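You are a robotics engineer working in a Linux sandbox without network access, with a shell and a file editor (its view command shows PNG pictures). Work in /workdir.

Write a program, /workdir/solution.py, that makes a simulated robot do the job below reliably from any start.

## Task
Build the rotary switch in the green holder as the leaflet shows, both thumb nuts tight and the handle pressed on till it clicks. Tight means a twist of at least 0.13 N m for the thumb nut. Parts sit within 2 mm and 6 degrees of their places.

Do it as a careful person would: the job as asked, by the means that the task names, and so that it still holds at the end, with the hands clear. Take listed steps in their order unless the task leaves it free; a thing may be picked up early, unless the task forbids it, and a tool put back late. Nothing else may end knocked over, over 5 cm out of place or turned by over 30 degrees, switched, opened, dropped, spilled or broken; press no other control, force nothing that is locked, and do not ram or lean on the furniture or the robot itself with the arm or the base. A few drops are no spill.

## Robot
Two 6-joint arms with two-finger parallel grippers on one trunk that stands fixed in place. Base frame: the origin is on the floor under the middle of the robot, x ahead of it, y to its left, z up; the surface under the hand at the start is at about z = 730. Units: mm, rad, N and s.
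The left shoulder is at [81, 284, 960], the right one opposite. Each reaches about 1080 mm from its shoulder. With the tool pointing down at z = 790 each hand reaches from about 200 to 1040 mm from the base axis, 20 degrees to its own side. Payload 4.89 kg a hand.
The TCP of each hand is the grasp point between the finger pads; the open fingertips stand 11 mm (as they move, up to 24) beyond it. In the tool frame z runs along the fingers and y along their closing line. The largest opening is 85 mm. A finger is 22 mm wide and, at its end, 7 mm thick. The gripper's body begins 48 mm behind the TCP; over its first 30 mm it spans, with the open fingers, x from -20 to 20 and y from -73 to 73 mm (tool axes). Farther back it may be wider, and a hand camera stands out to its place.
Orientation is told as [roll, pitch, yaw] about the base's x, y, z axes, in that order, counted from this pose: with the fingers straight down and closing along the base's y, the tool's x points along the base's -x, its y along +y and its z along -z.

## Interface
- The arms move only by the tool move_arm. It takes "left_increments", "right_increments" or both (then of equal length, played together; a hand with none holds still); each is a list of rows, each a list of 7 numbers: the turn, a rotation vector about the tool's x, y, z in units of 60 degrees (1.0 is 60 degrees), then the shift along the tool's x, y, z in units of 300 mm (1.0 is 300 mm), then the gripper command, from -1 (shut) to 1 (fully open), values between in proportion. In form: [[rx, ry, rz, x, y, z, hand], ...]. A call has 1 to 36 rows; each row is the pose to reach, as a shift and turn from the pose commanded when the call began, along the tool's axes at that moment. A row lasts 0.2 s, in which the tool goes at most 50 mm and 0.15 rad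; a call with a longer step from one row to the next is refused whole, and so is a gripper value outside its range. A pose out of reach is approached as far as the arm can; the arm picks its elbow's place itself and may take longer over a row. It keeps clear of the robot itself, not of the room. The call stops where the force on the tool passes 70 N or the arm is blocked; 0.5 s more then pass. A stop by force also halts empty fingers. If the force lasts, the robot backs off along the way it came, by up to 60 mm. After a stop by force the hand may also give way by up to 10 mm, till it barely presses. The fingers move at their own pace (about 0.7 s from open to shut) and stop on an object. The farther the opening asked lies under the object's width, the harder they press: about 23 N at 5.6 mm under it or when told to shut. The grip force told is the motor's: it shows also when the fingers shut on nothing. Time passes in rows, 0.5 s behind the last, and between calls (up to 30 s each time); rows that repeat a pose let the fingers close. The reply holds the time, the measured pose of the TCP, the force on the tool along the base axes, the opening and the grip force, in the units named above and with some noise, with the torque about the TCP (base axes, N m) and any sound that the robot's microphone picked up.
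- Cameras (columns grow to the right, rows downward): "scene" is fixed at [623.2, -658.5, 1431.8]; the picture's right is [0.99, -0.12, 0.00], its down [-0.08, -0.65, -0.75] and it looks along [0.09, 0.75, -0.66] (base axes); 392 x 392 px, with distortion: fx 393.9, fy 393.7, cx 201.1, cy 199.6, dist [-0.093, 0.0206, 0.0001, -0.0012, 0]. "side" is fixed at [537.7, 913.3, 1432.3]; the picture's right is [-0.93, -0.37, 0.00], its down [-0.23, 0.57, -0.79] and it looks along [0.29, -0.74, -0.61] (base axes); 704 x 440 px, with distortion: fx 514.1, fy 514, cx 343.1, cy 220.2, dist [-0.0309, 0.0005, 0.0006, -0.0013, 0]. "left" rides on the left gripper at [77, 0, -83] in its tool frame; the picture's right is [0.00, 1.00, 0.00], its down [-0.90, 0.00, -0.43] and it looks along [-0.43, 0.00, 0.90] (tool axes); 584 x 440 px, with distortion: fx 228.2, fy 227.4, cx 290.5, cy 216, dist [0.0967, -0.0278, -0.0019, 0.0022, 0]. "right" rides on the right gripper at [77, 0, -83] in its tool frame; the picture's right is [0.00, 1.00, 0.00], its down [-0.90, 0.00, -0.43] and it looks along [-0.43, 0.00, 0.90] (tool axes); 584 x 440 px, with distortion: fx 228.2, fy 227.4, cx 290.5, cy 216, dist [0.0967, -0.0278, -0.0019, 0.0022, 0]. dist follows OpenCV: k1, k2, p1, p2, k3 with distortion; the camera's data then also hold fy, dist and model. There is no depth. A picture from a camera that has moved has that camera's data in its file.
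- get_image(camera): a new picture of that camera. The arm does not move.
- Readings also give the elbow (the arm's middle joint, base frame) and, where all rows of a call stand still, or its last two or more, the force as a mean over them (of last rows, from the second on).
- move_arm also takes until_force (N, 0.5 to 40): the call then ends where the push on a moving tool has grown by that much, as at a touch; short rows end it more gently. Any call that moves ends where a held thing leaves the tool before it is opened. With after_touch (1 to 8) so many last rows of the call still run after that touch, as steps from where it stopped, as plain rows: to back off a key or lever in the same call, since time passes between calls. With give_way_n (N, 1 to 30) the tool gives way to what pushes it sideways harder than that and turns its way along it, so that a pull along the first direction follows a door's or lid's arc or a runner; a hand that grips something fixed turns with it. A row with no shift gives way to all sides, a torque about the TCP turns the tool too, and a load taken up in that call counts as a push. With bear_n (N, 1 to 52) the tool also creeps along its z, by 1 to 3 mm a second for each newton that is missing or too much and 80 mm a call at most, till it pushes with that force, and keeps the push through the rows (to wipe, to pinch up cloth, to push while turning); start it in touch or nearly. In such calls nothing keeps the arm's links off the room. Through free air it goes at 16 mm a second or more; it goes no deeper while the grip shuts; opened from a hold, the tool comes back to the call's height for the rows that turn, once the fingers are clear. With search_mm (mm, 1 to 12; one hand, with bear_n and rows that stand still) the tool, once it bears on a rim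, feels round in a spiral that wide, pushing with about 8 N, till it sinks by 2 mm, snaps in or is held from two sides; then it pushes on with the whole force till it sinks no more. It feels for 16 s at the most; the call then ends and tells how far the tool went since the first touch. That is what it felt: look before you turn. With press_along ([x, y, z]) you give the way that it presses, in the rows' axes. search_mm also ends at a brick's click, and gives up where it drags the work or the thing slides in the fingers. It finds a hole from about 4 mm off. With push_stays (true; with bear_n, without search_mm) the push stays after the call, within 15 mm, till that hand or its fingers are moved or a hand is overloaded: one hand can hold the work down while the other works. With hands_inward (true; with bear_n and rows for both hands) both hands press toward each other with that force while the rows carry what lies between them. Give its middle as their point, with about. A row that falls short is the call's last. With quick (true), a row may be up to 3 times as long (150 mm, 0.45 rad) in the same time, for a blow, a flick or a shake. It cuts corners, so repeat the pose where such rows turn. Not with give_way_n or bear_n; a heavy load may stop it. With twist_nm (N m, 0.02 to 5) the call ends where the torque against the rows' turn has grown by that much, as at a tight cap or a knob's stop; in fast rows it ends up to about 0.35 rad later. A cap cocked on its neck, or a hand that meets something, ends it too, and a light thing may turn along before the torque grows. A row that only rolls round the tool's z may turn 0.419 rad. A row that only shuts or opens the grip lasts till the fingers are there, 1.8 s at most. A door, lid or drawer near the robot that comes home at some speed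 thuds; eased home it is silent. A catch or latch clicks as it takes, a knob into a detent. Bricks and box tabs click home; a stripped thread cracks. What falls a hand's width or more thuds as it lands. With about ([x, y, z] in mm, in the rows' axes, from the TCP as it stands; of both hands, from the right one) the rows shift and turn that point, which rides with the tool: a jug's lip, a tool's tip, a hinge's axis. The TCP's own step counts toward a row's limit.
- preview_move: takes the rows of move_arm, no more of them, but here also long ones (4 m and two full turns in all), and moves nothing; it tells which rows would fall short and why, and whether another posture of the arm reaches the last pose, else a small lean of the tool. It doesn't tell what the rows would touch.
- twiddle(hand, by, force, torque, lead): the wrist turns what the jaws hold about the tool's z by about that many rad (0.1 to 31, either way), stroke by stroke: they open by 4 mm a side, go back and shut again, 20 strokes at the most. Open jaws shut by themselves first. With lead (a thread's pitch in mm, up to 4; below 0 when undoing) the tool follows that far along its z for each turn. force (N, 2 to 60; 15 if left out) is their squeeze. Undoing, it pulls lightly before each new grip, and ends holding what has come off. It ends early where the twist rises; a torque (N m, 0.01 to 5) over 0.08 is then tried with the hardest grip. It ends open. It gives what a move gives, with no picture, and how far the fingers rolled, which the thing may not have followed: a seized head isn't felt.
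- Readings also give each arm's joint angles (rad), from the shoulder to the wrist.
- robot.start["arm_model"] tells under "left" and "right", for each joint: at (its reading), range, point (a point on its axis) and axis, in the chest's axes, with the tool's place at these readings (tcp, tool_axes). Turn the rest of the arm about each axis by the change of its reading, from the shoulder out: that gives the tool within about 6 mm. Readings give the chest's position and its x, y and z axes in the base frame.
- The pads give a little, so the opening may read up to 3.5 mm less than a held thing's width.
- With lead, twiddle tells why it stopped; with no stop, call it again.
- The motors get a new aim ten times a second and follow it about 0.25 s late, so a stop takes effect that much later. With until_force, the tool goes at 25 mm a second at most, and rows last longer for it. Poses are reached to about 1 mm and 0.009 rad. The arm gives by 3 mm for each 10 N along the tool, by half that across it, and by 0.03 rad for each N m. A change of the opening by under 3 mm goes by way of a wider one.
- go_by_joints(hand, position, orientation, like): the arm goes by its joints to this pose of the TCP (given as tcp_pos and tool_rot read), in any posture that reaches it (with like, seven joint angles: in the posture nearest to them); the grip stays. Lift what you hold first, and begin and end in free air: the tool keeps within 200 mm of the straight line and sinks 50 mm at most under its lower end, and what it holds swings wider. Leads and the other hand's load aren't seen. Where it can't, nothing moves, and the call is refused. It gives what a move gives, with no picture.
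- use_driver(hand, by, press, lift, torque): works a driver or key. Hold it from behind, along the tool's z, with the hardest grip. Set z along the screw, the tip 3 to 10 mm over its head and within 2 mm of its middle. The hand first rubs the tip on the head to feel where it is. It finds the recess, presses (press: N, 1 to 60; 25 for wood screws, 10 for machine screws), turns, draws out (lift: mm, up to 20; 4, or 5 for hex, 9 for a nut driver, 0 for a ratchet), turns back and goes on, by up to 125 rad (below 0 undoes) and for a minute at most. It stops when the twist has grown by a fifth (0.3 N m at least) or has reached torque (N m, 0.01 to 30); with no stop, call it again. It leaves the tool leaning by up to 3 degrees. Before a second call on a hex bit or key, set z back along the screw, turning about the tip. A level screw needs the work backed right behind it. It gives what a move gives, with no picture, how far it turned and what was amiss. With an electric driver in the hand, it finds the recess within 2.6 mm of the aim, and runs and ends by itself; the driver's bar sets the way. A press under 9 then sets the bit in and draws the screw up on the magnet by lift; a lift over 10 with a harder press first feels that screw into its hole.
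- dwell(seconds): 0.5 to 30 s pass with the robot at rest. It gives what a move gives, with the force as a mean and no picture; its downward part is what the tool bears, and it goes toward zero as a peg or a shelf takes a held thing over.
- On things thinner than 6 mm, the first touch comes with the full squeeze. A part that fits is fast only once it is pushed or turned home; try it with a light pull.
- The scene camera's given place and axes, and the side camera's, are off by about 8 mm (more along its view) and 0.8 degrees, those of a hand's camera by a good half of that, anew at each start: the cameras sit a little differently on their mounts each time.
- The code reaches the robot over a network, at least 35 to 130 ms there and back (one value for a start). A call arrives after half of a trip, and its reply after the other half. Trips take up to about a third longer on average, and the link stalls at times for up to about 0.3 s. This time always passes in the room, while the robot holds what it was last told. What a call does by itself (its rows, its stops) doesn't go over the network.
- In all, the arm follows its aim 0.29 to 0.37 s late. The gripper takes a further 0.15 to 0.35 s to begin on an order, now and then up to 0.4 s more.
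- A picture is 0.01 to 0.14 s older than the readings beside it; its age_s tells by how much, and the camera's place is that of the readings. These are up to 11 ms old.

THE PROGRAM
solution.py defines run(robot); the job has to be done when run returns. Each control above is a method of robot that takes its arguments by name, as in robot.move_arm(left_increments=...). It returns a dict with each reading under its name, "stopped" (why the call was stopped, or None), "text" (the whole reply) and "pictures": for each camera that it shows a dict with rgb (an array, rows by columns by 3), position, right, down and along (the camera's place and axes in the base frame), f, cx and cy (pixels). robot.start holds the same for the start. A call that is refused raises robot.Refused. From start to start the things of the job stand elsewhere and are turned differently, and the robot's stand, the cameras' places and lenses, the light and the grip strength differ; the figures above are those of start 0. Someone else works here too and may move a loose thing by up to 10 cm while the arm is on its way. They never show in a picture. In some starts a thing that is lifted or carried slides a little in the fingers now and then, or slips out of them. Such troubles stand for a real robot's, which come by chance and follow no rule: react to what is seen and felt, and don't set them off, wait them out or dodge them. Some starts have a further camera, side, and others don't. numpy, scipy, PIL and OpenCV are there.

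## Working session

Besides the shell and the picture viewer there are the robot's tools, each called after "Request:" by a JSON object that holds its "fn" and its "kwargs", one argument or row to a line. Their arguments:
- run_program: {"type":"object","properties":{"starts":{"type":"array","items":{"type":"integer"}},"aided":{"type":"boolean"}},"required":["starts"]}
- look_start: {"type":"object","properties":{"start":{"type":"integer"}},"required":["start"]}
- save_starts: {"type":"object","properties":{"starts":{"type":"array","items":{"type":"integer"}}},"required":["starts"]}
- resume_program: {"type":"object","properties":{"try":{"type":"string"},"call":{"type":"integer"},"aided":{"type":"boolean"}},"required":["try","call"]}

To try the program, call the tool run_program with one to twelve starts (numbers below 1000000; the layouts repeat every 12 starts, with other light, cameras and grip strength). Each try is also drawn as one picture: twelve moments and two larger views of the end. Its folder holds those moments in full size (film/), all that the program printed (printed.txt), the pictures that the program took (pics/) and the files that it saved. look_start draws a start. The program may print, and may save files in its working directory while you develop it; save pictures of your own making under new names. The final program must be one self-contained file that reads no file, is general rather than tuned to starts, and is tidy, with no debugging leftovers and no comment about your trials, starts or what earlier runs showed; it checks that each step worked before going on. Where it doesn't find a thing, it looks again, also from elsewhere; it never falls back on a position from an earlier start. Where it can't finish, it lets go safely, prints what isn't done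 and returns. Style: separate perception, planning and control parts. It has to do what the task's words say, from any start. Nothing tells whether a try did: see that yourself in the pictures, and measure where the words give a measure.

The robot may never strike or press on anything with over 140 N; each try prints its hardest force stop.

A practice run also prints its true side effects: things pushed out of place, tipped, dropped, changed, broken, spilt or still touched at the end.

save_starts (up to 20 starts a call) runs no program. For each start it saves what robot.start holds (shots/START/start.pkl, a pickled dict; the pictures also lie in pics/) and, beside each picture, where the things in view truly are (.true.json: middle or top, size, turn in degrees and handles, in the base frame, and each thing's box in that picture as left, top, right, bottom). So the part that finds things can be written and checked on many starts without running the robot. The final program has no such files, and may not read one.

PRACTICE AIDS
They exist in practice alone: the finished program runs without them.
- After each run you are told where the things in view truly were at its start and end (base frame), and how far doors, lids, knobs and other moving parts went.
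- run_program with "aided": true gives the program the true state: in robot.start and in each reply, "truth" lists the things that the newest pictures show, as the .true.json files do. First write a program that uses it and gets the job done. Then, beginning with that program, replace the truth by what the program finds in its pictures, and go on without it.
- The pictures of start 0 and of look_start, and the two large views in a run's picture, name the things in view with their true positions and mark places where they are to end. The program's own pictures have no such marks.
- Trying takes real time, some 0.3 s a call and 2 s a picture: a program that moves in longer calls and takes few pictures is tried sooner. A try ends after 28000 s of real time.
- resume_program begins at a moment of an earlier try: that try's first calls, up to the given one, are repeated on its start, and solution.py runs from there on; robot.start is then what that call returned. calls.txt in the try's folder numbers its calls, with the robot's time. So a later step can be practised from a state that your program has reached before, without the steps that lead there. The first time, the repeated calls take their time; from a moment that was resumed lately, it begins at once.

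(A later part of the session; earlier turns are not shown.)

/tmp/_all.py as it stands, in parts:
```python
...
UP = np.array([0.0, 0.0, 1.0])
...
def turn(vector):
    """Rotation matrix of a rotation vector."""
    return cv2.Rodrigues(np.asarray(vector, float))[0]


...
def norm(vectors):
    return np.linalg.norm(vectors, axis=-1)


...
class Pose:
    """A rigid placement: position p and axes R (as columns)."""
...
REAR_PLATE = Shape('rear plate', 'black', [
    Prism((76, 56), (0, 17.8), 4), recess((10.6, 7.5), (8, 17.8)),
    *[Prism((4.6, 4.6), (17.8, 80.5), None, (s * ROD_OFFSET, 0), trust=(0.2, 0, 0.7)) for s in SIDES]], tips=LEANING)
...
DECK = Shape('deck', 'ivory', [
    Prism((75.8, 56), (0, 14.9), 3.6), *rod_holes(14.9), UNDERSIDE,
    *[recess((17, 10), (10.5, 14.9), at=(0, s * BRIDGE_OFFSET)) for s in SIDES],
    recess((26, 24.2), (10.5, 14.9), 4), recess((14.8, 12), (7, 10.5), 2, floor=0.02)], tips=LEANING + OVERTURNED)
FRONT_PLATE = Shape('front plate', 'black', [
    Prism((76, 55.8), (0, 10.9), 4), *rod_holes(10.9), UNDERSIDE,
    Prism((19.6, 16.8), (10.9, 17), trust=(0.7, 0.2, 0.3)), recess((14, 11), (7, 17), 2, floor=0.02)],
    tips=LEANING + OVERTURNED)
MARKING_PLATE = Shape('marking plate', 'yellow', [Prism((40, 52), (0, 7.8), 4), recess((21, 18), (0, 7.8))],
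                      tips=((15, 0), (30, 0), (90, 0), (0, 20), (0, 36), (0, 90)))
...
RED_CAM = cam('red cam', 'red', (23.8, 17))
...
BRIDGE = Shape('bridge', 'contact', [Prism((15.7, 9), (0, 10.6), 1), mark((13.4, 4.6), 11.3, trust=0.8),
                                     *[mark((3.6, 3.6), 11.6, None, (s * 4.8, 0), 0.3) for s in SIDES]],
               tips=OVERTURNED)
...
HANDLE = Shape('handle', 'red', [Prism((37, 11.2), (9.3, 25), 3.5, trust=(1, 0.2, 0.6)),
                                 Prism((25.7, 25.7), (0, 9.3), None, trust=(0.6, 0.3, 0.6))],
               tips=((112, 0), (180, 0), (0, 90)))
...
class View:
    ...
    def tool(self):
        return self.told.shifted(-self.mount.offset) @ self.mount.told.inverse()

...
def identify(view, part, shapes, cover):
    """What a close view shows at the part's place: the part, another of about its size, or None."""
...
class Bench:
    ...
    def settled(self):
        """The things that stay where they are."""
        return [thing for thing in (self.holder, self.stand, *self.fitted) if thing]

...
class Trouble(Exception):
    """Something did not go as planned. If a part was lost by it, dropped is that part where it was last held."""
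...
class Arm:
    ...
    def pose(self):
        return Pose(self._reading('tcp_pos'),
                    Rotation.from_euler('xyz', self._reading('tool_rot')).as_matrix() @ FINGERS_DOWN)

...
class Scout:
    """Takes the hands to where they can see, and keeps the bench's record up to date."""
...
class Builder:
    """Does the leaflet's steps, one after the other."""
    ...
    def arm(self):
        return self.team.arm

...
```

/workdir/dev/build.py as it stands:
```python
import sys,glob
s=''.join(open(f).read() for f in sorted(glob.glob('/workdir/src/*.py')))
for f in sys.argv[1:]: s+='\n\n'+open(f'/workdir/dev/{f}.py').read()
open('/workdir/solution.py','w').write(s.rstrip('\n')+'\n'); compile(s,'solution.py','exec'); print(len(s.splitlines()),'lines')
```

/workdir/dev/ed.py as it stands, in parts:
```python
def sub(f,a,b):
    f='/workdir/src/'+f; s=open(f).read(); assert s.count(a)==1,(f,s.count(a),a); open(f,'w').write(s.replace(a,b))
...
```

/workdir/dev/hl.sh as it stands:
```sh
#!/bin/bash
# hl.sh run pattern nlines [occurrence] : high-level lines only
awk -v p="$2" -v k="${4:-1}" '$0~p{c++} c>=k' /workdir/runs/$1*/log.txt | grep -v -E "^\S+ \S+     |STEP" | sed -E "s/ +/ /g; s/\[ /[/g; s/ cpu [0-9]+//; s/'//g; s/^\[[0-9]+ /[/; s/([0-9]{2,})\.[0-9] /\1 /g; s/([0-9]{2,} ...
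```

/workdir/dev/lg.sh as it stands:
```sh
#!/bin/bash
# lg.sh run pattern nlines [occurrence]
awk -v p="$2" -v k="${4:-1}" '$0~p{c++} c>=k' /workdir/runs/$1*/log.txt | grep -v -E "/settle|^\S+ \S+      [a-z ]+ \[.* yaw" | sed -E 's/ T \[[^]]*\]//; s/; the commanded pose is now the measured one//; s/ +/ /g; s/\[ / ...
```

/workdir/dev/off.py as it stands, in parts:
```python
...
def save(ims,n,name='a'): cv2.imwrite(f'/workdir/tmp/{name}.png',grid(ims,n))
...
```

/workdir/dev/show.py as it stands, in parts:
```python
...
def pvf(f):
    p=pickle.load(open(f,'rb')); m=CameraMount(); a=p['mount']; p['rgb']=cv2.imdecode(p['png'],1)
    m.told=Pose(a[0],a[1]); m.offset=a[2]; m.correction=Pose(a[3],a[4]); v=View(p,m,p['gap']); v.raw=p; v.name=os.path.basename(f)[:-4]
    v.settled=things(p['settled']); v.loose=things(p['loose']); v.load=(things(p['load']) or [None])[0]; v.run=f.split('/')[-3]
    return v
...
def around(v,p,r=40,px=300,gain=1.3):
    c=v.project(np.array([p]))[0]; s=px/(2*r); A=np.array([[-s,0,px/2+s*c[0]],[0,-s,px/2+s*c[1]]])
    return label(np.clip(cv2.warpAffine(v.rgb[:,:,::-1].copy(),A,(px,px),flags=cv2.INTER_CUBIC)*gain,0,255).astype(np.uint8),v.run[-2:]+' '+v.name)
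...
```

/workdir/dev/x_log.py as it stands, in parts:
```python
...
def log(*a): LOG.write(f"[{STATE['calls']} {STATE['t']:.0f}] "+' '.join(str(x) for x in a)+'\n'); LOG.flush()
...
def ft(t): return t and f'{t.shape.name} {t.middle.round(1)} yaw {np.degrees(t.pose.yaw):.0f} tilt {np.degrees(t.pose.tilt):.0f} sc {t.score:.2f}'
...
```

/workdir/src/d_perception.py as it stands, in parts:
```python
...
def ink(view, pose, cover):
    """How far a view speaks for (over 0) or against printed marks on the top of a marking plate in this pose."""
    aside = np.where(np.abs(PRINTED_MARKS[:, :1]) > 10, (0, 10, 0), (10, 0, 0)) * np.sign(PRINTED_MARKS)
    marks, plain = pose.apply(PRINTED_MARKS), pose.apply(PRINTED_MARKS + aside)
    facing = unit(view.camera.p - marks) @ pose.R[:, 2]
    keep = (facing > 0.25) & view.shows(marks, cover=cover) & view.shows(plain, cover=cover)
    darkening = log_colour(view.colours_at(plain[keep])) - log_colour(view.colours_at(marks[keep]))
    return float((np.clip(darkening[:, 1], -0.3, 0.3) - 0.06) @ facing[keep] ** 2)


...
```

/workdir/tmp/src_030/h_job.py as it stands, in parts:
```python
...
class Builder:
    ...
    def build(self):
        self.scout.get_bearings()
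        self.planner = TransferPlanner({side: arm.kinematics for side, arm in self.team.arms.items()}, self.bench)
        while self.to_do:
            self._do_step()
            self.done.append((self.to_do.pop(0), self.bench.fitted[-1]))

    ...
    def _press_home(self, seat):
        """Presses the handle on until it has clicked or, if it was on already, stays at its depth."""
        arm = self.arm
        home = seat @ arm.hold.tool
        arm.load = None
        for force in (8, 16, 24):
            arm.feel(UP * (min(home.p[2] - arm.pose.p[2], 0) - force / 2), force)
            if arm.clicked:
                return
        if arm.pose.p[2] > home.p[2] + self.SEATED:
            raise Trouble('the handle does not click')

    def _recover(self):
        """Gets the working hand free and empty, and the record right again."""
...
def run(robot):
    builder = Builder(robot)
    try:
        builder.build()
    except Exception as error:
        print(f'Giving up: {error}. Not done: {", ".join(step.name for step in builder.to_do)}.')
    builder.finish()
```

```bash
cd /workdir/dev; ./hl.sh 030_start11006 "STEP deck 1" 44 | tail -21; echo; ./hl.sh 030_start11006 "STEP deck 3" 44 | tail -21;  ./lg.sh 030_start11006 "PUT .570" 9; grep -h -A2 -E " PUT .* tilt ([6-9][0-9]|1[0-9][0-9]) " /workdir/runs/0[23]*/log.txt | grep -c PUT; for f in /workdir/runs/0[23]*/log.txt; do grep -E " PUT |EXAMINE| TAKE" $f | grep -A1 -E " PUT .* tilt ([6-9][0-9]|1[0-9][0-9]) " | grep -E "EXAMINE (deck|front)" | sed -E 's/ +/ /g' | cut -c1-170 | sed "s|^|$(basename $(dirname $f)) |"; done
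```

```text
[615] TAKE deck [569 181 737] yaw 90 tilt 180 sc 0.67 left w 75 open 85 lean [0.8 0 ] cost 20.3
[642] PUT [570 222 758 ] yaw -180 tilt 88 False
[679] EXAMINE deck [570 215 758] yaw -180 tilt 88 sc 1.00 -> deck [570 213 758 ] yaw -0 tilt 90 sc 0.56
[679] TAKE deck [570 213 758 ] yaw -0 tilt 90 sc 0.56 left w 75 open 85 lean [0 0.8] cost 3.4
[709] PUT [570 255 730] yaw 90 tilt 2 False
[743] EXAMINE deck [570 255 738] yaw 90 tilt 2 sc 1.00 -> deck [570 255 737] yaw 90 tilt 0 sc 0.68
[743] TAKE deck [570 255 737] yaw 90 tilt 0 sc 0.68 left w 56 open 78 lean [-0 0.] cost 0.3
[760] SEEN (deck, [0.11 0.1 0 ] [0 0 -0.02], 0.74)
[794] PLACED deck [-1.08 0.77 -0.15] [-0.08 0.19 -0.12] 0.73
[794] TAKE red cam [670 199 735] yaw -92 tilt 0 sc 0.68 left w 17 open 22 lean [-0 -0.] cost 4.1
[800] SEEN (red cam, [-3.09 -1.21 -0 ] [-0 0 5.58], 0.74)
[800] TAKE red cam [669 202 735] yaw -86 tilt 0 sc 0.74 left w 17 open 22 lean [-0 0.] cost 3.9
[804] SEEN (red cam, [0.17 0.13 0 ] [-0 0 0.14], 0.75)
[831] PLACED red cam [0.58 -0.05 -0.08] [-0.34 -0.59 -1.17] 0.52
[831] TAKE bridge [537 -35 735] yaw 33 tilt 0 sc 0.71 left w 16 open 38 lean [0 -0.] cost 0.1
[837] SEEN (bridge, [-0.22 0.3 -0 ] [-0 -0 -0.02], 0.71)
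[871] PLACED bridge [0.58 -0.22 0.27] [0.51 0.28 0.18] 0.52
[871] TAKE bridge [866 -222 735] yaw 51 tilt 0 sc 0.68 right w 16 open 30 lean [0 -0.] cost 3.6
[890] SEEN (bridge, [-0.39 0.4 0 ] [0 0 0.21], 0.72)
[916] PLACED bridge [-0.77 -0.15 -0.19] [0.09 0.05 0.82] 0.57
[916] TAKE deck [754 41 737] yaw 13 tilt 0 sc 0.71 right w 56 open 78 lean [-0 0.] cost 0.0

[1478] TAKE deck [394 153 737] yaw 116 tilt 180 sc 0.65 left w 56 open 78 lean [-0.35 0.72] cost 20.3
[1504] PUT [410 67 767] yaw 90 tilt 88 False
[1544] EXAMINE deck [410 75 768] yaw 90 tilt 88 sc 1.00 -> deck [410 76 767] yaw 106 tilt 90 sc 0.56
[1544] TAKE deck [410 76 767] yaw 106 tilt 90 sc 0.56 right w 56 open 78 lean [-0 -0.8] cost 2.9
[1583] PUT [410 55 731] yaw 90 tilt 2 False
[1618] EXAMINE deck [410 55 738] yaw 90 tilt 2 sc 1.00 -> deck [411 53 737] yaw -90 tilt 0 sc 0.63
[1618] TAKE deck [411 53 737] yaw -90 tilt 0 sc 0.63 right w 56 open 78 lean [-0 0.] cost 0.2
[1632] SEEN (deck, [-0 0.24 -0 ] [-0 -0 0.02], 0.68)
[1662] PLACED deck [1.03 -0.83 0.46] [-0.14 0.08 -0.02] 0.69
[1662] TAKE blue cam [537 -190 735] yaw 44 tilt 0 sc 0.69 right w 20 open 42 lean [-0 -0.] cost 0.1
[1669] SEEN (blue cam, [0.28 0.29 0 ] [-0 -0 -0.92], 0.69)
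[1697] PLACED blue cam [0.15 -0.19 0.94] [-0.3 -1.66 -0.31] 0.55
[1697] TAKE bridge [384 -250 735] yaw 59 tilt 0 sc 0.63 right w 16 open 38 lean [0 -0.] cost 0.5
[1705] SEEN (bridge, [-0.76 0.76 0 ] [0 0 -0.15], 0.63)
[1734] PLACED bridge [-0.23 -0.6 0.87] [2.35 -0.62 0.16] 0.48
[1734] TAKE bridge [348 -162 735] yaw -50 tilt 0 sc 0.53 right w 16 open 38 lean [-0 -0.] cost 0.1
[1742] SEEN (bridge, [-0.53 0.51 0 ] [-0 -0 0.95], 0.58)
[1782] PLACED bridge [1 0.38 0.58] [2.04 -0.18 0.01] 0.5
[1803] EXAMINE bridge [621 55 803] yaw -90 tilt 0 sc 1.00 -> bridge [621 53 804] yaw -92 tilt 0 sc 0.53
[1803] TAKE front plate [742 202 738] yaw 161 tilt 0 sc 0.70 left w 56 open 78 lean [-0 0.] cost 0.7
[1838] SEEN (front plate, [2.14 7.66 0 ] [0 0 -3.78], 0.62)
[161 498] PUT [570.1 242.4 767.2] yaw 90 tilt 79 False
[162 504] l _put_down/travel 23 p [591.5 242.2 821.8] F [-0.6 -0.1 -0.6] gap 56.1 34.9 
[163 506] l _put_down/travel 10 p [568.8 253.1 808.4] F [-0.5 -0.9 -0.1] gap 56.1 34.9 
[164 508] l _put_down/feel 3 {'until_force': 4} p [569.3 253.3 783. ] F [-0.2 -0.2 1. ] gap 56.1 34.4 stopped in row 1 (left hand): force
[165 510] l let_go/set_gap 1 p [569.3 253.4 781.7] F [0.2 -0.4 -0.2] gap 70.8 0.0 
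[166 512] l _put_down/shift 6 p [569.1 288.7 815.8] F [-0.2 0.1 0.1] gap 70.8 0.1 
[167 518] l view/travel 25 p [597.1 278.5 868.1] F [-0.7 -0.8 0.1] gap 85.1 0.0 
[168 522] l view/travel 18 p [612.4 274.4 865.9] F [-1. -1. 0.4] gap 85.1 0.0 
[169 522] LOOK 051_deck1_examine
41
020_start1004 [386 1145] EXAMINE deck [709.9 124.6 758.2] yaw 180 tilt 88 sc 1.00 -> deck [709.3 124.2 758. ] yaw 180 tilt 90 sc 0.59 cpu 340
020_start1004 [426 1265] EXAMINE deck [709.9 124.6 758.2] yaw 180 tilt 88 sc 1.00 -> deck [711.4 123.8 758. ] yaw -180 tilt 90 sc 0.60 cpu 355
020_start1004 [465 1387] EXAMINE deck [709.9 124.6 758.2] yaw 180 tilt 88 sc 1.00 -> deck [709.7 123.3 758. ] yaw 180 tilt 90 sc 0.58 cpu 377
020_start1004 [501 1509] EXAMINE deck [709.9 124.6 758.2] yaw 180 tilt 88 sc 1.00 -> deck [709.3 123.1 758. ] yaw 180 tilt 90 sc 0.58 cpu 398
020_start1004 [545 1638] EXAMINE deck [709.9 124.6 758.2] yaw 180 tilt 88 sc 1.00 -> deck [708.9 123.7 758. ] yaw 180 tilt 90 sc 0.61 cpu 420
020_start1004 [585 1765] EXAMINE deck [709.9 124.6 758.2] yaw 180 tilt 88 sc 1.00 -> deck [709.5 123.4 758. ] yaw -180 tilt 90 sc 0.60 cpu 444
020_start1004 [624 1892] EXAMINE deck [709.9 124.6 758.2] yaw 180 tilt 88 sc 1.00 -> deck [710. 123. 758.] yaw 180 tilt 90 sc 0.60 cpu 466
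020_start1004 [665 2020] EXAMINE deck [709.9 124.6 758.2] yaw 180 tilt 88 sc 1.00 -> deck [709.1 124.8 758. ] yaw 180 tilt 90 sc 0.60 cpu 489
020_start1004 [704 2144] EXAMINE deck [709.9 124.6 758.2] yaw 180 tilt 88 sc 1.00 -> deck [709.4 123.7 758. ] yaw 180 tilt 90 sc 0.60 cpu 511
020_start1004 [743 2270] EXAMINE deck [709.9 124.6 758.2] yaw 180 tilt 88 sc 1.00 -> deck [711.8 125. 758. ] yaw 180 tilt 90 sc 0.60 cpu 533
020_start2002 [393 1108] EXAMINE deck [710.1 -25.3 758.2] yaw 180 tilt 88 sc 1.00 -> deck [710. -27.4 758. ] yaw 180 tilt 90 sc 0.59 cpu 341
020_start2002 [433 1234] EXAMINE deck [710.1 -25.3 758.2] yaw 180 tilt 88 sc 1.00 -> deck [709. -26.1 758. ] yaw 180 tilt 90 sc 0.62 cpu 356
020_start2002 [478 1358] EXAMINE deck [710.1 -25.3 758.2] yaw 180 tilt 88 sc 1.00 -> deck [710.8 -28. 758. ] yaw 180 tilt 90 sc 0.62 cpu 370
020_start2002 [523 1483] EXAMINE deck [710.1 -25.3 758.2] yaw 180 tilt 88 sc 1.00 -> deck [707.5 -26.5 758. ] yaw -180 tilt 90 sc 0.62 cpu 386
020_start2002 [562 1604] EXAMINE deck [710.1 -25.3 758.2] yaw 180 tilt 88 sc 1.00 -> deck [709.1 -25.9 758. ] yaw 180 tilt 90 sc 0.63 cpu 404
020_start2002 [605 1731] EXAMINE deck [710.1 -25.3 758.2] yaw 180 tilt 88 sc 1.00 -> deck [709.7 -28. 758. ] yaw 180 tilt 90 sc 0.63 cpu 423
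020_start2002 [647 1858] EXAMINE deck [710.1 -25.3 758.2] yaw 180 tilt 88 sc 1.00 -> deck [711.4 -11.5 737.5] yaw 179 tilt 180 sc 0.18 cpu 444
020_start2002 [686 1986] EXAMINE deck [710.1 -25.3 768.1] yaw -90 tilt 88 sc 1.00 -> deck [710.1 -25.2 767.9] yaw -172 tilt 90 sc 0.60 cpu 471
020_start2002 [735 2128] EXAMINE deck [710.1 -25.3 758.2] yaw -0 tilt 88 sc 1.00 -> deck [709.7 -26.3 758. ] yaw 180 tilt 90 sc 0.59 cpu 492
020_start2002 [779 2263] EXAMINE deck [710.1 -25.3 758.2] yaw 180 tilt 88 sc 1.00 -> deck [708.8 -25.7 758. ] yaw 180 tilt 90 sc 0.63 cpu 512
020_start3003 [252 782] EXAMINE deck [540. 214.7 758.2] yaw 180 tilt 88 sc 1.00 -> deck [537.6 214. 758. ] yaw 180 tilt 90 sc 0.57 cpu 167
020_start3006 [160 428] EXAMINE deck [661.2 305. 737.5] yaw 69 tilt 180 sc 0.76 -> deck [661.3 305.1 737.5] yaw 69 tilt 180 sc 0.72 cpu 105
020_start3006 [177 482] EXAMINE deck [570. 334.7 758.2] yaw 0 tilt 88 sc 1.00 -> deck [569.8 334.3 758. ] yaw 0 tilt 90 sc 0.61 cpu 113
020_start3006 [224 612] EXAMINE deck [570. 334.7 768.1] yaw 90 tilt 88 sc 1.00 -> deck [567.7 334.4 767.9] yaw 99 tilt 90 sc 0.61 cpu 127
020_start3006 [266 737] EXAMINE deck [570. 334.7 758.2] yaw 0 tilt 88 sc 1.00 -> deck [568.8 335.1 758. ] yaw -0 tilt 90 sc 0.62 cpu 141
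020_start3006 [315 882] EXAMINE deck [587.7 368.6 737.5] yaw 13 tilt 180 sc 0.77 -> deck [587.7 368.6 737.5] yaw 12 tilt 180 sc 0.68 cpu 164
020_start3006 [335 939] EXAMINE deck [570. 334.7 768.1] yaw -90 tilt 88 sc 1.00 -> deck [569.2 333.4 767.9] yaw 88 tilt 90 sc 0.61 cpu 170
020_start3006 [377 1062] EXAMINE deck [570. 334.7 758.2] yaw 0 tilt 88 sc 1.00 -> deck [569.6 337.6 758. ] yaw 0 tilt 90 sc 0.62 cpu 182
020_start3006 [423 1190] EXAMINE deck [570. 334.7 768.1] yaw 90 tilt 88 sc 1.00 -> deck [570.4 335.8 767.9] yaw 87 tilt 90 sc 0.59 cpu 195
020_start3006 [468 1316] EXAMINE deck [570. 334.7 758.2] yaw 0 tilt 88 sc 1.00 -> deck [567.9 335.2 758. ] yaw 1 tilt 90 sc 0.61 cpu 208
020_start3006 [513 1441] EXAMINE deck [570. 334.7 768.1] yaw 90 tilt 88 sc 1.00 -> deck [568.8 335.5 767.9] yaw 92 tilt 90 sc 0.59 cpu 219
020_start3006 [555 1564] EXAMINE deck [570. 334.7 758.2] yaw 0 tilt 88 sc 1.00 -> deck [570. 334. 758.] yaw 1 tilt 90 sc 0.61 cpu 232
030_start11006 [175 538] EXAMINE deck [570.1 235.1 768.6] yaw 90 tilt 79 sc 1.00 -> deck [569. 235.4 737.4] yaw -90 tilt 180 sc 0.15 cpu 129
030_start11006 [216 679] EXAMINE deck [570.1 215.1 758.2] yaw -180 tilt 88 sc 1.00 -> deck [570.4 213.9 758. ] yaw -0 tilt 90 sc 0.56 cpu 168
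030_start11006 [462 1271] EXAMINE deck [410.1 95.1 768.5] yaw -90 tilt 84 sc 1.00 -> deck [409.8 90.5 737.4] yaw 90 tilt 180 sc 0.14 cpu 233
030_start11006 [517 1478] EXAMINE deck [394.5 153.1 737.4] yaw 116 tilt 180 sc 0.68 -> deck [394.8 153.2 737.4] yaw 116 tilt 180 sc 0.65 cpu 285
030_start11006 [537 1544] EXAMINE deck [410.1 75.1 768.1] yaw 90 tilt 88 sc 1.00 -> deck [410.1 76. 767.9] yaw 106 tilt 90 sc 0.56 cpu 296
```

```bash
cd /workdir/dev; sed -i 's/np.clip(darkening\[:, 1\], -0.3, 0.3) - 0.06/np.clip(darkening[:, 1], -0.3, 0.3) - 0.07/' ../src/d_perception.py; cat > x_flip.py <<'E'
SIGN=[-1]
_ink=ink
def ink(*a):
    r=_ink(*a); return SIGN[0]*r
_rw=right_way_round
def right_way_round(views,thing,cover):
    r=_rw(views,thing,cover)
    if thing.shape is MARKING_PLATE and thing.score>.45:
        log('      ink',ft(r),[round(ink(v,r.pose,cover),2) for v in views],[round(ink(v,r.pose@Pose(UP*7.8,turn((np.pi,0,0))),cover),2) for v in views])
    return r
_gb=Scout.get_bearings
def _g(s):
    _gb(s); s.to_do[:]=[x for x in s.to_do if x.shape is MARKING_PLATE]
Scout.get_bearings=_g
def _br(s,seat):
    print('taken as upright, sign',SIGN[0],'rounds left',s.rounds_left,'time',s.arm.readings['time'])
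    if SIGN[0]==1: raise RuntimeError('end of test')
    SIGN[0]=1; s.rounds_left=20
    raise Trouble('test')
Builder._bring=_br
E
python build.py x_log x_flip
```

```text
2569 lines
```

Request:
{"fn": "run_program", "kwargs": {
  "starts": [12000,12002,12005,12008]
}}

```text
start 12000: the program ran to its end; ended at 655 s after 204 calls; force stops 0; side effects: none; picture: runs/031_start12000/film.png
truly, at the start (base frame, mm): rear plate middle [935.0, 50.0, 771.0], turned 5.0 degrees; flat spindle middle [955.0, -30.0, 778.0], turned -90.0 degrees; contact deck middle [708.0, 185.0, 737.0], turned 130.0 degrees; red cam middle [969.0, 144.0, 735.0], turned 146.0 degrees; contact bridge middle [766.0, 355.0, 735.0], turned 19.0 degrees; contact bridge middle [891.0, -202.0, 735.0], turned -154.0 degrees; contact deck middle [830.0, 462.0, 737.0], turned 13.0 degrees; yellow cam middle [689.0, 9.0, 735.0], turned -154.0 degrees; contact bridge middle [699.0, -164.0, 735.0], turned -95.0 degrees; contact bridge middle [985.0, -131.0, 735.0], turned 76.0 degrees; contact deck middle [882.0, 282.0, 737.0], turned -133.0 degrees; blue cam middle [833.0, -7.0, 735.0], turned -33.0 degrees; contact bridge middle [754.0, -15.0, 735.0], turned 95.0 degrees; contact bridge middle [641.0, -97.0, 735.0], turned 67.0 degrees; front plate middle [976.0, 531.0, 738.0], turned -42.0 degrees; marking plate middle [582.0, 276.0, 734.0], turned -152.0 degrees
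truly, at the end (base frame, mm): rear plate middle [935.0, 50.0, 771.0], turned 5.0 degrees; flat spindle middle [955.0, -30.0, 778.0], turned -90.0 degrees; contact deck middle [708.0, 185.0, 737.0], turned 130.0 degrees; red cam middle [969.0, 144.0, 735.0], turned 146.0 degrees; contact bridge middle [766.0, 355.0, 735.0], turned 19.0 degrees; contact bridge middle [891.0, -202.0, 735.0], turned -154.0 degrees; contact deck middle [830.0, 462.0, 737.0], turned 13.0 degrees; yellow cam middle [689.0, 9.0, 735.0], turned -154.0 degrees; contact bridge middle [699.0, -164.0, 735.0], turned -95.0 degrees; contact bridge middle [985.0, -131.0, 735.0], turned 76.0 degrees; contact deck middle [882.0, 282.0, 737.0], turned -133.0 degrees; blue cam middle [833.0, -7.0, 735.0], turned -33.0 degrees; contact bridge middle [754.0, -15.0, 735.0], turned 95.0 degrees; contact bridge middle [641.0, -97.0, 735.0], turned 67.0 degrees; front plate middle [976.0, 531.0, 738.0], turned -42.0 degrees; marking plate middle [592.0, 5.0, 734.0], turned 90.0 degrees
taken as upright, sign -1 rounds left 16 time 411.4
marking plate: test
taken as upright, sign 1 rounds left 17 time 599.2
Giving up: end of test. Not done: marking plate.

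start 12002: the program ran to its end; ended at 640 s after 203 calls; force stops 0; side effects: none; picture: runs/031_start12002/film.png
truly, at the start (base frame, mm): rear plate middle [706.0, 354.0, 771.0], turned 150.0 degrees; flat spindle middle [755.0, -80.0, 778.0], turned -90.0 degrees; contact deck middle [573.0, 352.0, 737.0], turned 46.0 degrees; red cam middle [670.0, 199.0, 735.0], turned 89.0 degrees; contact bridge middle [563.0, -116.0, 735.0], turned -67.0 degrees; contact bridge middle [349.0, -163.0, 735.0], turned -50.0 degrees; contact deck middle [755.0, 41.0, 737.0], turned 13.0 degrees; yellow cam middle [583.0, -354.0, 735.0], turned 126.0 degrees; contact bridge middle [866.0, -223.0, 735.0], turned 52.0 degrees; contact bridge middle [595.0, -100.0, 735.0], turned 151.0 degrees; contact deck middle [831.0, 441.0, 737.0], turned 80.0 degrees; blue cam middle [537.0, -190.0, 735.0], turned 43.0 degrees; contact bridge middle [384.0, -251.0, 735.0], turned 59.0 degrees; contact bridge middle [537.0, -35.0, 735.0], turned -147.0 degrees; front plate middle [743.0, 202.0, 738.0], turned 161.0 degrees; marking plate middle [540.0, 67.0, 734.0], turned -75.0 degrees
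truly, at the end (base frame, mm): rear plate middle [706.0, 354.0, 771.0], turned 150.0 degrees; flat spindle middle [755.0, -80.0, 778.0], turned -90.0 degrees; contact deck middle [573.0, 352.0, 737.0], turned 46.0 degrees; red cam middle [670.0, 199.0, 735.0], turned 89.0 degrees; contact bridge middle [563.0, -116.0, 735.0], turned -67.0 degrees; contact bridge middle [349.0, -163.0, 735.0], turned -50.0 degrees; contact deck middle [755.0, 41.0, 737.0], turned 13.0 degrees; yellow cam middle [583.0, -354.0, 735.0], turned 126.0 degrees; contact bridge middle [866.0, -223.0, 735.0], turned 52.0 degrees; contact bridge middle [595.0, -100.0, 735.0], turned 151.0 degrees; contact deck middle [831.0, 441.0, 737.0], turned 80.0 degrees; blue cam middle [537.0, -190.0, 735.0], turned 43.0 degrees; contact bridge middle [384.0, -251.0, 735.0], turned 59.0 degrees; contact bridge middle [537.0, -35.0, 735.0], turned -147.0 degrees; front plate middle [743.0, 202.0, 738.0], turned 161.0 degrees; marking plate middle [410.0, -87.0, 734.0], turned -90.0 degrees
taken as upright, sign -1 rounds left 16 time 406.7
marking plate: test
taken as upright, sign 1 rounds left 17 time 584.2
Giving up: end of test. Not done: marking plate.

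start 12005: the program ran to its end; ended at 580 s after 192 calls; force stops 0; side effects: none; picture: runs/031_start12005/film.png
truly, at the start (base frame, mm): rear plate middle [636.0, -32.0, 771.0], turned -46.0 degrees; flat spindle middle [855.0, -130.0, 778.0], turned -90.0 degrees; contact deck middle [620.0, 97.0, 737.0], turned 4.0 degrees; red cam middle [858.0, -66.0, 735.0], turned 66.0 degrees; contact bridge middle [722.0, -317.0, 735.0], turned -166.0 degrees; contact bridge middle [708.0, -427.0, 735.0], turned 100.0 degrees; contact deck middle [805.0, 187.0, 737.0], turned 67.0 degrees; yellow cam middle [748.0, -150.0, 735.0], turned 18.0 degrees; contact bridge middle [726.0, -240.0, 735.0], turned 71.0 degrees; contact bridge middle [506.0, -214.0, 735.0], turned -103.0 degrees; contact deck middle [858.0, 356.0, 737.0], turned -148.0 degrees; blue cam middle [848.0, 34.0, 735.0], turned 77.0 degrees; contact bridge middle [656.0, -161.0, 735.0], turned 26.0 degrees; contact bridge middle [682.0, -126.0, 735.0], turned 167.0 degrees; front plate middle [580.0, 378.0, 738.0], turned -79.0 degrees; marking plate middle [624.0, 247.0, 734.0], turned -28.0 degrees
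truly, at the end (base frame, mm): rear plate middle [636.0, -32.0, 771.0], turned -46.0 degrees; flat spindle middle [855.0, -130.0, 778.0], turned -90.0 degrees; contact deck middle [620.0, 97.0, 737.0], turned 4.0 degrees; red cam middle [858.0, -66.0, 735.0], turned 66.0 degrees; contact bridge middle [722.0, -317.0, 735.0], turned -166.0 degrees; contact bridge middle [708.0, -427.0, 735.0], turned 100.0 degrees; contact deck middle [805.0, 187.0, 737.0], turned 67.0 degrees; yellow cam middle [748.0, -150.0, 735.0], turned 18.0 degrees; contact bridge middle [726.0, -240.0, 735.0], turned 71.0 degrees; contact bridge middle [506.0, -214.0, 735.0], turned -103.0 degrees; contact deck middle [858.0, 356.0, 737.0], turned -148.0 degrees; blue cam middle [848.0, 34.0, 735.0], turned 77.0 degrees; contact bridge middle [656.0, -161.0, 735.0], turned 26.0 degrees; contact bridge middle [682.0, -126.0, 735.0], turned 167.0 degrees; front plate middle [580.0, 378.0, 738.0], turned -79.0 degrees; marking plate middle [490.0, 144.0, 734.0], turned -90.0 degrees
taken as upright, sign -1 rounds left 16 time 349.4
marking plate: test
taken as upright, sign 1 rounds left 17 time 527.5
Giving up: end of test. Not done: marking plate.

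start 12008: the program ran to its end; ended at 546 s after 180 calls; force stops 0; side effects: none; picture: runs/031_start12008/film.png
truly, at the start (base frame, mm): rear plate middle [700.0, 106.0, 771.0], turned -131.0 degrees; flat spindle middle [955.0, -130.0, 778.0], turned -90.0 degrees; contact deck middle [795.0, 331.0, 737.0], turned 141.0 degrees; red cam middle [739.0, -90.0, 735.0], turned 88.0 degrees; contact bridge middle [855.0, 256.0, 735.0], turned 95.0 degrees; contact bridge middle [977.0, -235.0, 735.0], turned 141.0 degrees; contact deck middle [619.0, 313.0, 737.0], turned 110.0 degrees; yellow cam middle [758.0, -296.0, 735.0], turned 43.0 degrees; contact bridge middle [677.0, -118.0, 735.0], turned 64.0 degrees; contact bridge middle [929.0, -286.0, 735.0], turned 29.0 degrees; contact deck middle [946.0, 231.0, 737.0], turned -31.0 degrees; blue cam middle [754.0, -242.0, 735.0], turned 38.0 degrees; contact bridge middle [851.0, -159.0, 735.0], turned 39.0 degrees; contact bridge middle [929.0, -355.0, 735.0], turned 100.0 degrees; front plate middle [965.0, -19.0, 738.0], turned 11.0 degrees; marking plate middle [720.0, -5.0, 734.0], turned 71.0 degrees
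truly, at the end (base frame, mm): rear plate middle [700.0, 106.0, 771.0], turned -131.0 degrees; flat spindle middle [955.0, -130.0, 778.0], turned -90.0 degrees; contact deck middle [795.0, 331.0, 737.0], turned 141.0 degrees; red cam middle [739.0, -90.0, 735.0], turned 88.0 degrees; contact bridge middle [855.0, 256.0, 735.0], turned 95.0 degrees; contact bridge middle [977.0, -235.0, 735.0], turned 141.0 degrees; contact deck middle [619.0, 313.0, 737.0], turned 110.0 degrees; yellow cam middle [758.0, -296.0, 735.0], turned 43.0 degrees; contact bridge middle [677.0, -118.0, 735.0], turned 64.0 degrees; contact bridge middle [929.0, -286.0, 735.0], turned 29.0 degrees; contact deck middle [946.0, 231.0, 737.0], turned -31.0 degrees; blue cam middle [754.0, -242.0, 735.0], turned 38.0 degrees; contact bridge middle [851.0, -159.0, 735.0], turned 39.0 degrees; contact bridge middle [929.0, -355.0, 735.0], turned 100.0 degrees; front plate middle [965.0, -19.0, 738.0], turned 11.0 degrees; marking plate middle [590.0, -176.0, 734.0], turned -90.0 degrees
taken as upright, sign -1 rounds left 16 time 331.8
marking plate: test
taken as upright, sign 1 rounds left 17 time 497.9
Giving up: end of test. Not done: marking plate.
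```

```bash
cd /workdir/dev; python build.py; for r in 031_start12000 031_start12008; do ./hl.sh $r "STEP marking" 24; done; grep -h " ink .*tilt 90" /workdir/runs/031*/log.txt | sed -E 's/ +/ /g' | cut -c1-190 | awk 'NR%6==1' | head -12
```

```text
2452 lines
[169] TAKE marking plate [581 275 733] yaw 28 tilt 0 sc 0.74 left w 52 open 74 lean [0 0.] cost 0.8
[216] SEEN None
[216] SEARCH marking plate [581 275 733] yaw 28 tilt 0 sc 0.74
[236] FALLEN 1 [marking plate [605 210 733] yaw 33 tilt 180 sc 0.72]
[276] EXAMINE marking plate [605 210 733] yaw 33 tilt 180 sc 0.72 -> marking plate [605 210 733] yaw 33 tilt 180 sc 0.69
[276] FOUND marking plate [605 210 733] yaw 33 tilt 180 sc 0.69 merit 0.71
[276] TAKE marking plate [605 210 733] yaw 33 tilt 180 sc 0.69 left w 52 open 74 lean [-0.67 -0.44] cost 23.8
[295] PUT [610 121 750 ] yaw -90 tilt 88 False
[332] EXAMINE marking plate [610 124 750] yaw -90 tilt 88 sc 1.00 -> marking plate [610 123 750 ] yaw -88 tilt 90 sc 0.67
[332] TAKE marking plate [610 123 750 ] yaw -88 tilt 90 sc 0.67 left w 52 open 74 lean [0.01 -0.8 ] cost 3.1
[352] PUT [610 125 731] yaw 90 tilt 2 False
[391] EXAMINE marking plate [610 124 734] yaw 90 tilt 2 sc 1.00 -> marking plate [611 127 733] yaw -90 tilt 0 sc 0.72
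[391] TAKE marking plate [611 127 733] yaw -90 tilt 0 sc 0.72 left w 52 open 74 lean [0 0.] cost 0.3
[404] SEEN (marking plate, [0.16 -0.06 0 ] [0 0 0.09], 0.75)
[411] TROUBLE test
[411] RECOVER
[413] PUT [610 64 730 ] yaw 90 tilt 0 False
[456] EXAMINE marking plate [610 64 733] yaw 90 tilt 0 sc 1.00 -> marking plate [609 63 733] yaw 90 tilt 180 sc 0.70
[456] TAKE marking plate [609 63 733] yaw 90 tilt 180 sc 0.70 left w 52 open 74 lean [0 0.8] cost 23.9
[482] PUT [610 61 750 ] yaw 90 tilt 88 False
[523] EXAMINE marking plate [610 64 750] yaw 90 tilt 88 sc 1.00 -> marking plate [609 65 750 ] yaw -97 tilt 90 sc 0.67
[523] TAKE marking plate [609 65 750 ] yaw -97 tilt 90 sc 0.67 left w 52 open 74 lean [-0 -0.8] cost 3.1
[547] PUT [590 5 731] yaw 90 tilt 2 False
[581] EXAMINE marking plate [590 4.9 734] yaw 90 tilt 2 sc 1.00 -> marking plate [590 5 733] yaw -90 tilt 0 sc 0.72
[174] TAKE marking plate [720 -4.9 733] yaw 72 tilt 0 sc 0.73 right w 52 open 74 lean [0 0.] cost 0.2
[210] SEEN (marking plate, [0.48 0.02 7.8 ] [-180 1.09 -0 ], 0.74)
[210] TAKE marking plate [720 -4.4 733] yaw 71 tilt 180 sc 0.74 right w 52 open 74 lean [0.26 0.76] cost 24.1
[222] PUT [610 -51 750 ] yaw -90 tilt 88 False
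[259] EXAMINE marking plate [610 -55 750] yaw -90 tilt 88 sc 1.00 -> marking plate [610 -56 750 ] yaw 70 tilt 90 sc 0.66
[259] TAKE marking plate [610 -56 750 ] yaw 70 tilt 90 sc 0.66 right w 52 open 74 lean [0.01 0.8 ] cost 3.1
[278] PUT [610 -55 731] yaw 90 tilt 2 False
[315] EXAMINE marking plate [610 -55 734] yaw 90 tilt 2 sc 1.00 -> marking plate [609 -55 733] yaw -90 tilt 0 sc 0.70
[315] TAKE marking plate [609 -55 733] yaw -90 tilt 0 sc 0.70 right w 52 open 74 lean [0 -0.] cost 0.2
[323] SEEN (marking plate, [0.28 0.44 0 ] [-0 0 -0.14], 0.72)
[332] TROUBLE test
[332] RECOVER
[334] PUT [590 -95 730 ] yaw 90 tilt 0 False
[370] EXAMINE marking plate [590 -95 733] yaw 90 tilt 0 sc 1.00 -> marking plate [591 -95 733] yaw 90 tilt 180 sc 0.68
[370] TAKE marking plate [591 -95 733] yaw 90 tilt 180 sc 0.68 right w 52 open 74 lean [-0 -0.8] cost 23.9
[388] PUT [590 -119 750 ] yaw -90 tilt 88 False
[424] EXAMINE marking plate [590 -115 750] yaw -90 tilt 88 sc 1.00 -> marking plate [589 -114 750 ] yaw 35 tilt 90 sc 0.65
[424] TAKE marking plate [589 -114 750 ] yaw 35 tilt 90 sc 0.65 right w 52 open 74 lean [-0 -0.8] cost 3.0
[444] PUT [590 -155 731] yaw 90 tilt 2 False
[482] EXAMINE marking plate [590 -155 734] yaw 90 tilt 2 sc 1.00 -> marking plate [590 -156 733] yaw -90 tilt 0 sc 0.69
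[482] TAKE marking plate [590 -156 733] yaw -90 tilt 0 sc 0.69 right w 52 open 74 lean [0 -0.] cost 0.3
[490] SEEN (marking plate, [0.44 0.26 0 ] [-0 0 -0.03], 0.73)
[498] EXC Traceback (most recent call last):
 File "solution.py", line 2526, in _build
[96 332] ink marking plate [610.2 123.7 750. ] yaw -88 tilt 90 sc 0.69 [0.27, 0.74, -0.0, -0.0] [-0.0, -0.0, -0.04, -0.85]
[162 512] ink marking plate [409. -24.3 750. ] yaw -116 tilt 90 sc 0.60 [0.0, 1.16, 0.0, 0.0] [0.0, 0.0, 0.0, -0.85]
[78 259] ink marking plate [610.8 -56.4 750. ] yaw 91 tilt 90 sc 0.67 [-0.0, -0.0, 0.63, -0.0] [-1.01, -0.0, -0.0, -0.0]
```

```bash
cd /workdir/dev; ls /workdir/tmp/*leaf* /workdir/pics /workdir/data 2>/dev/null | head -30; cat > t_tmp.py <<'E'
from show import *
# averaged top views of upright parts, NOT symmetrised: difference between the part and its half-turn
ims=[]
for nm,sh,z in (('handle',HANDLE,25),('deck?',DECK,14.9),('frontplate',FRONT_PLATE,10.9),('rearplate',REAR_PLATE,17.8),('bridge?',BRIDGE,11),('redcam',RED_CAM,10.8)):
    n=0
    for f in sorted(glob.glob(f'/workdir/runs/030_start1101[345]/v/*_{nm}_look_at.pkl')):
        v=pvf(f); c=[x for x in v.loose if x.shape is sh]
        t=min(c,key=lambda x:norm(x.middle-v.tool.p)); t=identify(v,t,[],v.settled)
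        if not t or t.score<.55: continue
        ims.append(around(v,t.middle,r=int(sh.radius*2.6+8),px=250,gain=1.15)); n+=1
        if n==3: break
save(ims,6)
E
python t_tmp.py
```

```text
/workdir/data:
bench0.pkl
bench1.pkl
bench10.pkl
bench11.pkl
bench2.pkl
bench3.pkl
bench4.pkl
bench5.pkl
bench6.pkl
bench7.pkl
bench8.pkl
bench9.pkl
cal.pkl
find0.pkl
find1.pkl
find10.pkl
find11.pkl
find2.pkl
find3.pkl
find4.pkl
find5.pkl
find6.pkl
find7.pkl
find8.pkl
find9.pkl
parts.pkl
s0.pkl
s1.pkl
s10.pkl
```

View /workdir/tmp/a.png

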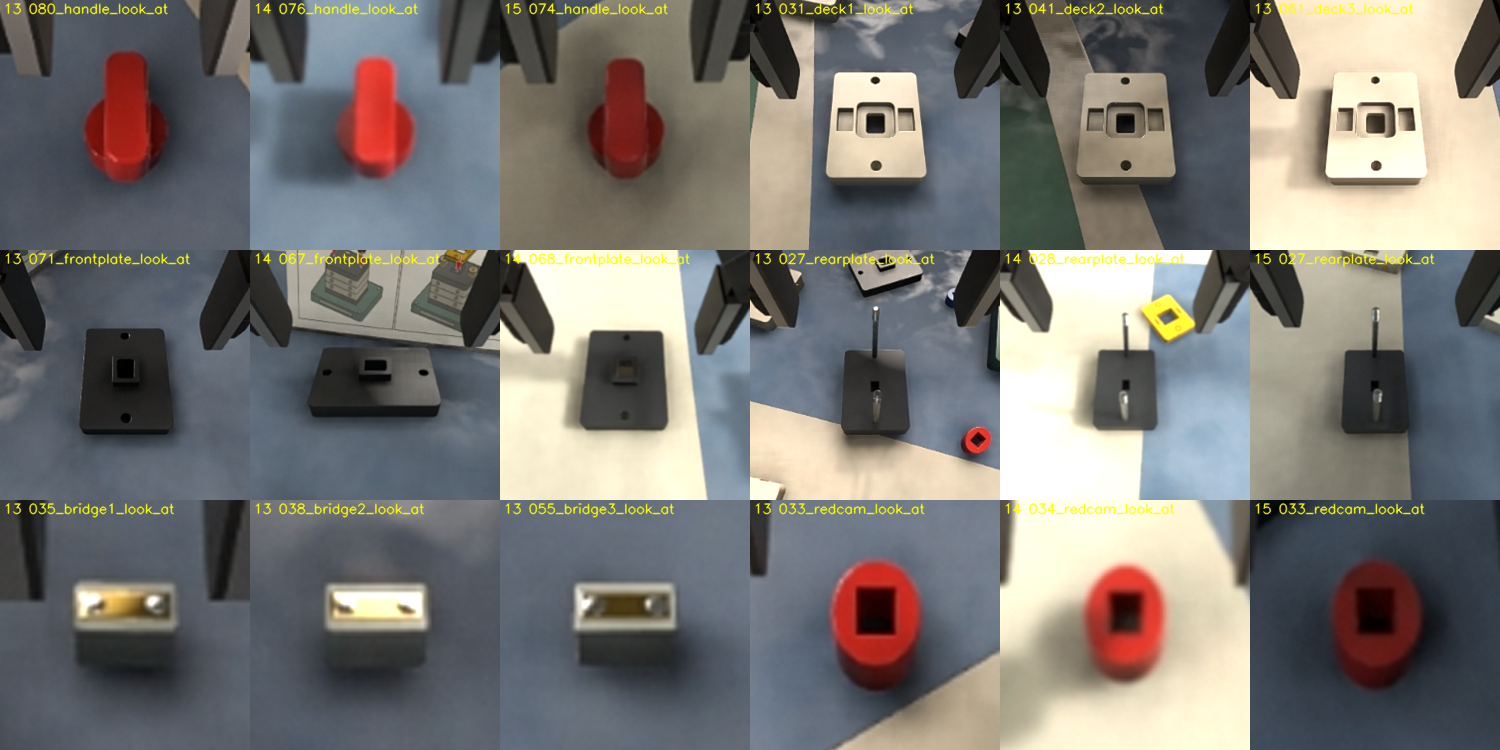

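```bash
cd /workdir/dev; cat > t_ed.py <<'E'
from ed import *
sub('h_job.py',"""            raise Trouble('the handle does not click')
""","""            raise Trouble('the handle does not click')
        print('handle: it is pressed fully down, but no click was heard')
""")
sub('h_job.py',"""        builder.build()
    except""","""        builder.build()
        print('The switch is built.')
    except""")
E
python t_ed.py; python build.py x_log; awk 'length>120' ../src/*.py; cat > t_end.py <<'E'
from show import *
pre=sys.argv[1]; ims=[]
for d in sorted(glob.glob(f'/workdir/runs/{pre}*')):
    for pat in sys.argv[2:]:
        fs=sorted(glob.glob(f'{d}/v/*_{pat}_confirm.pkl'))
        if not fs: continue
        v=pvf(fs[-1]); h=v.settled[0].pose.p
        z={'bridge1':778,'bridge2':778,'bridge3':793,'bridge4':793,'handle':820}.get(pat,808)
        ims.append(around(v,np.array([h[0],h[1],z]),r=70 if pat=='handle' else 45,px=220,gain=1.1))
save(ims,7)
E
python t_end.py '030_start1101[012]' bridge1 bridge2 bridge3 bridge4 bridge5 bridge6 handle
```

```text
2549 lines
```

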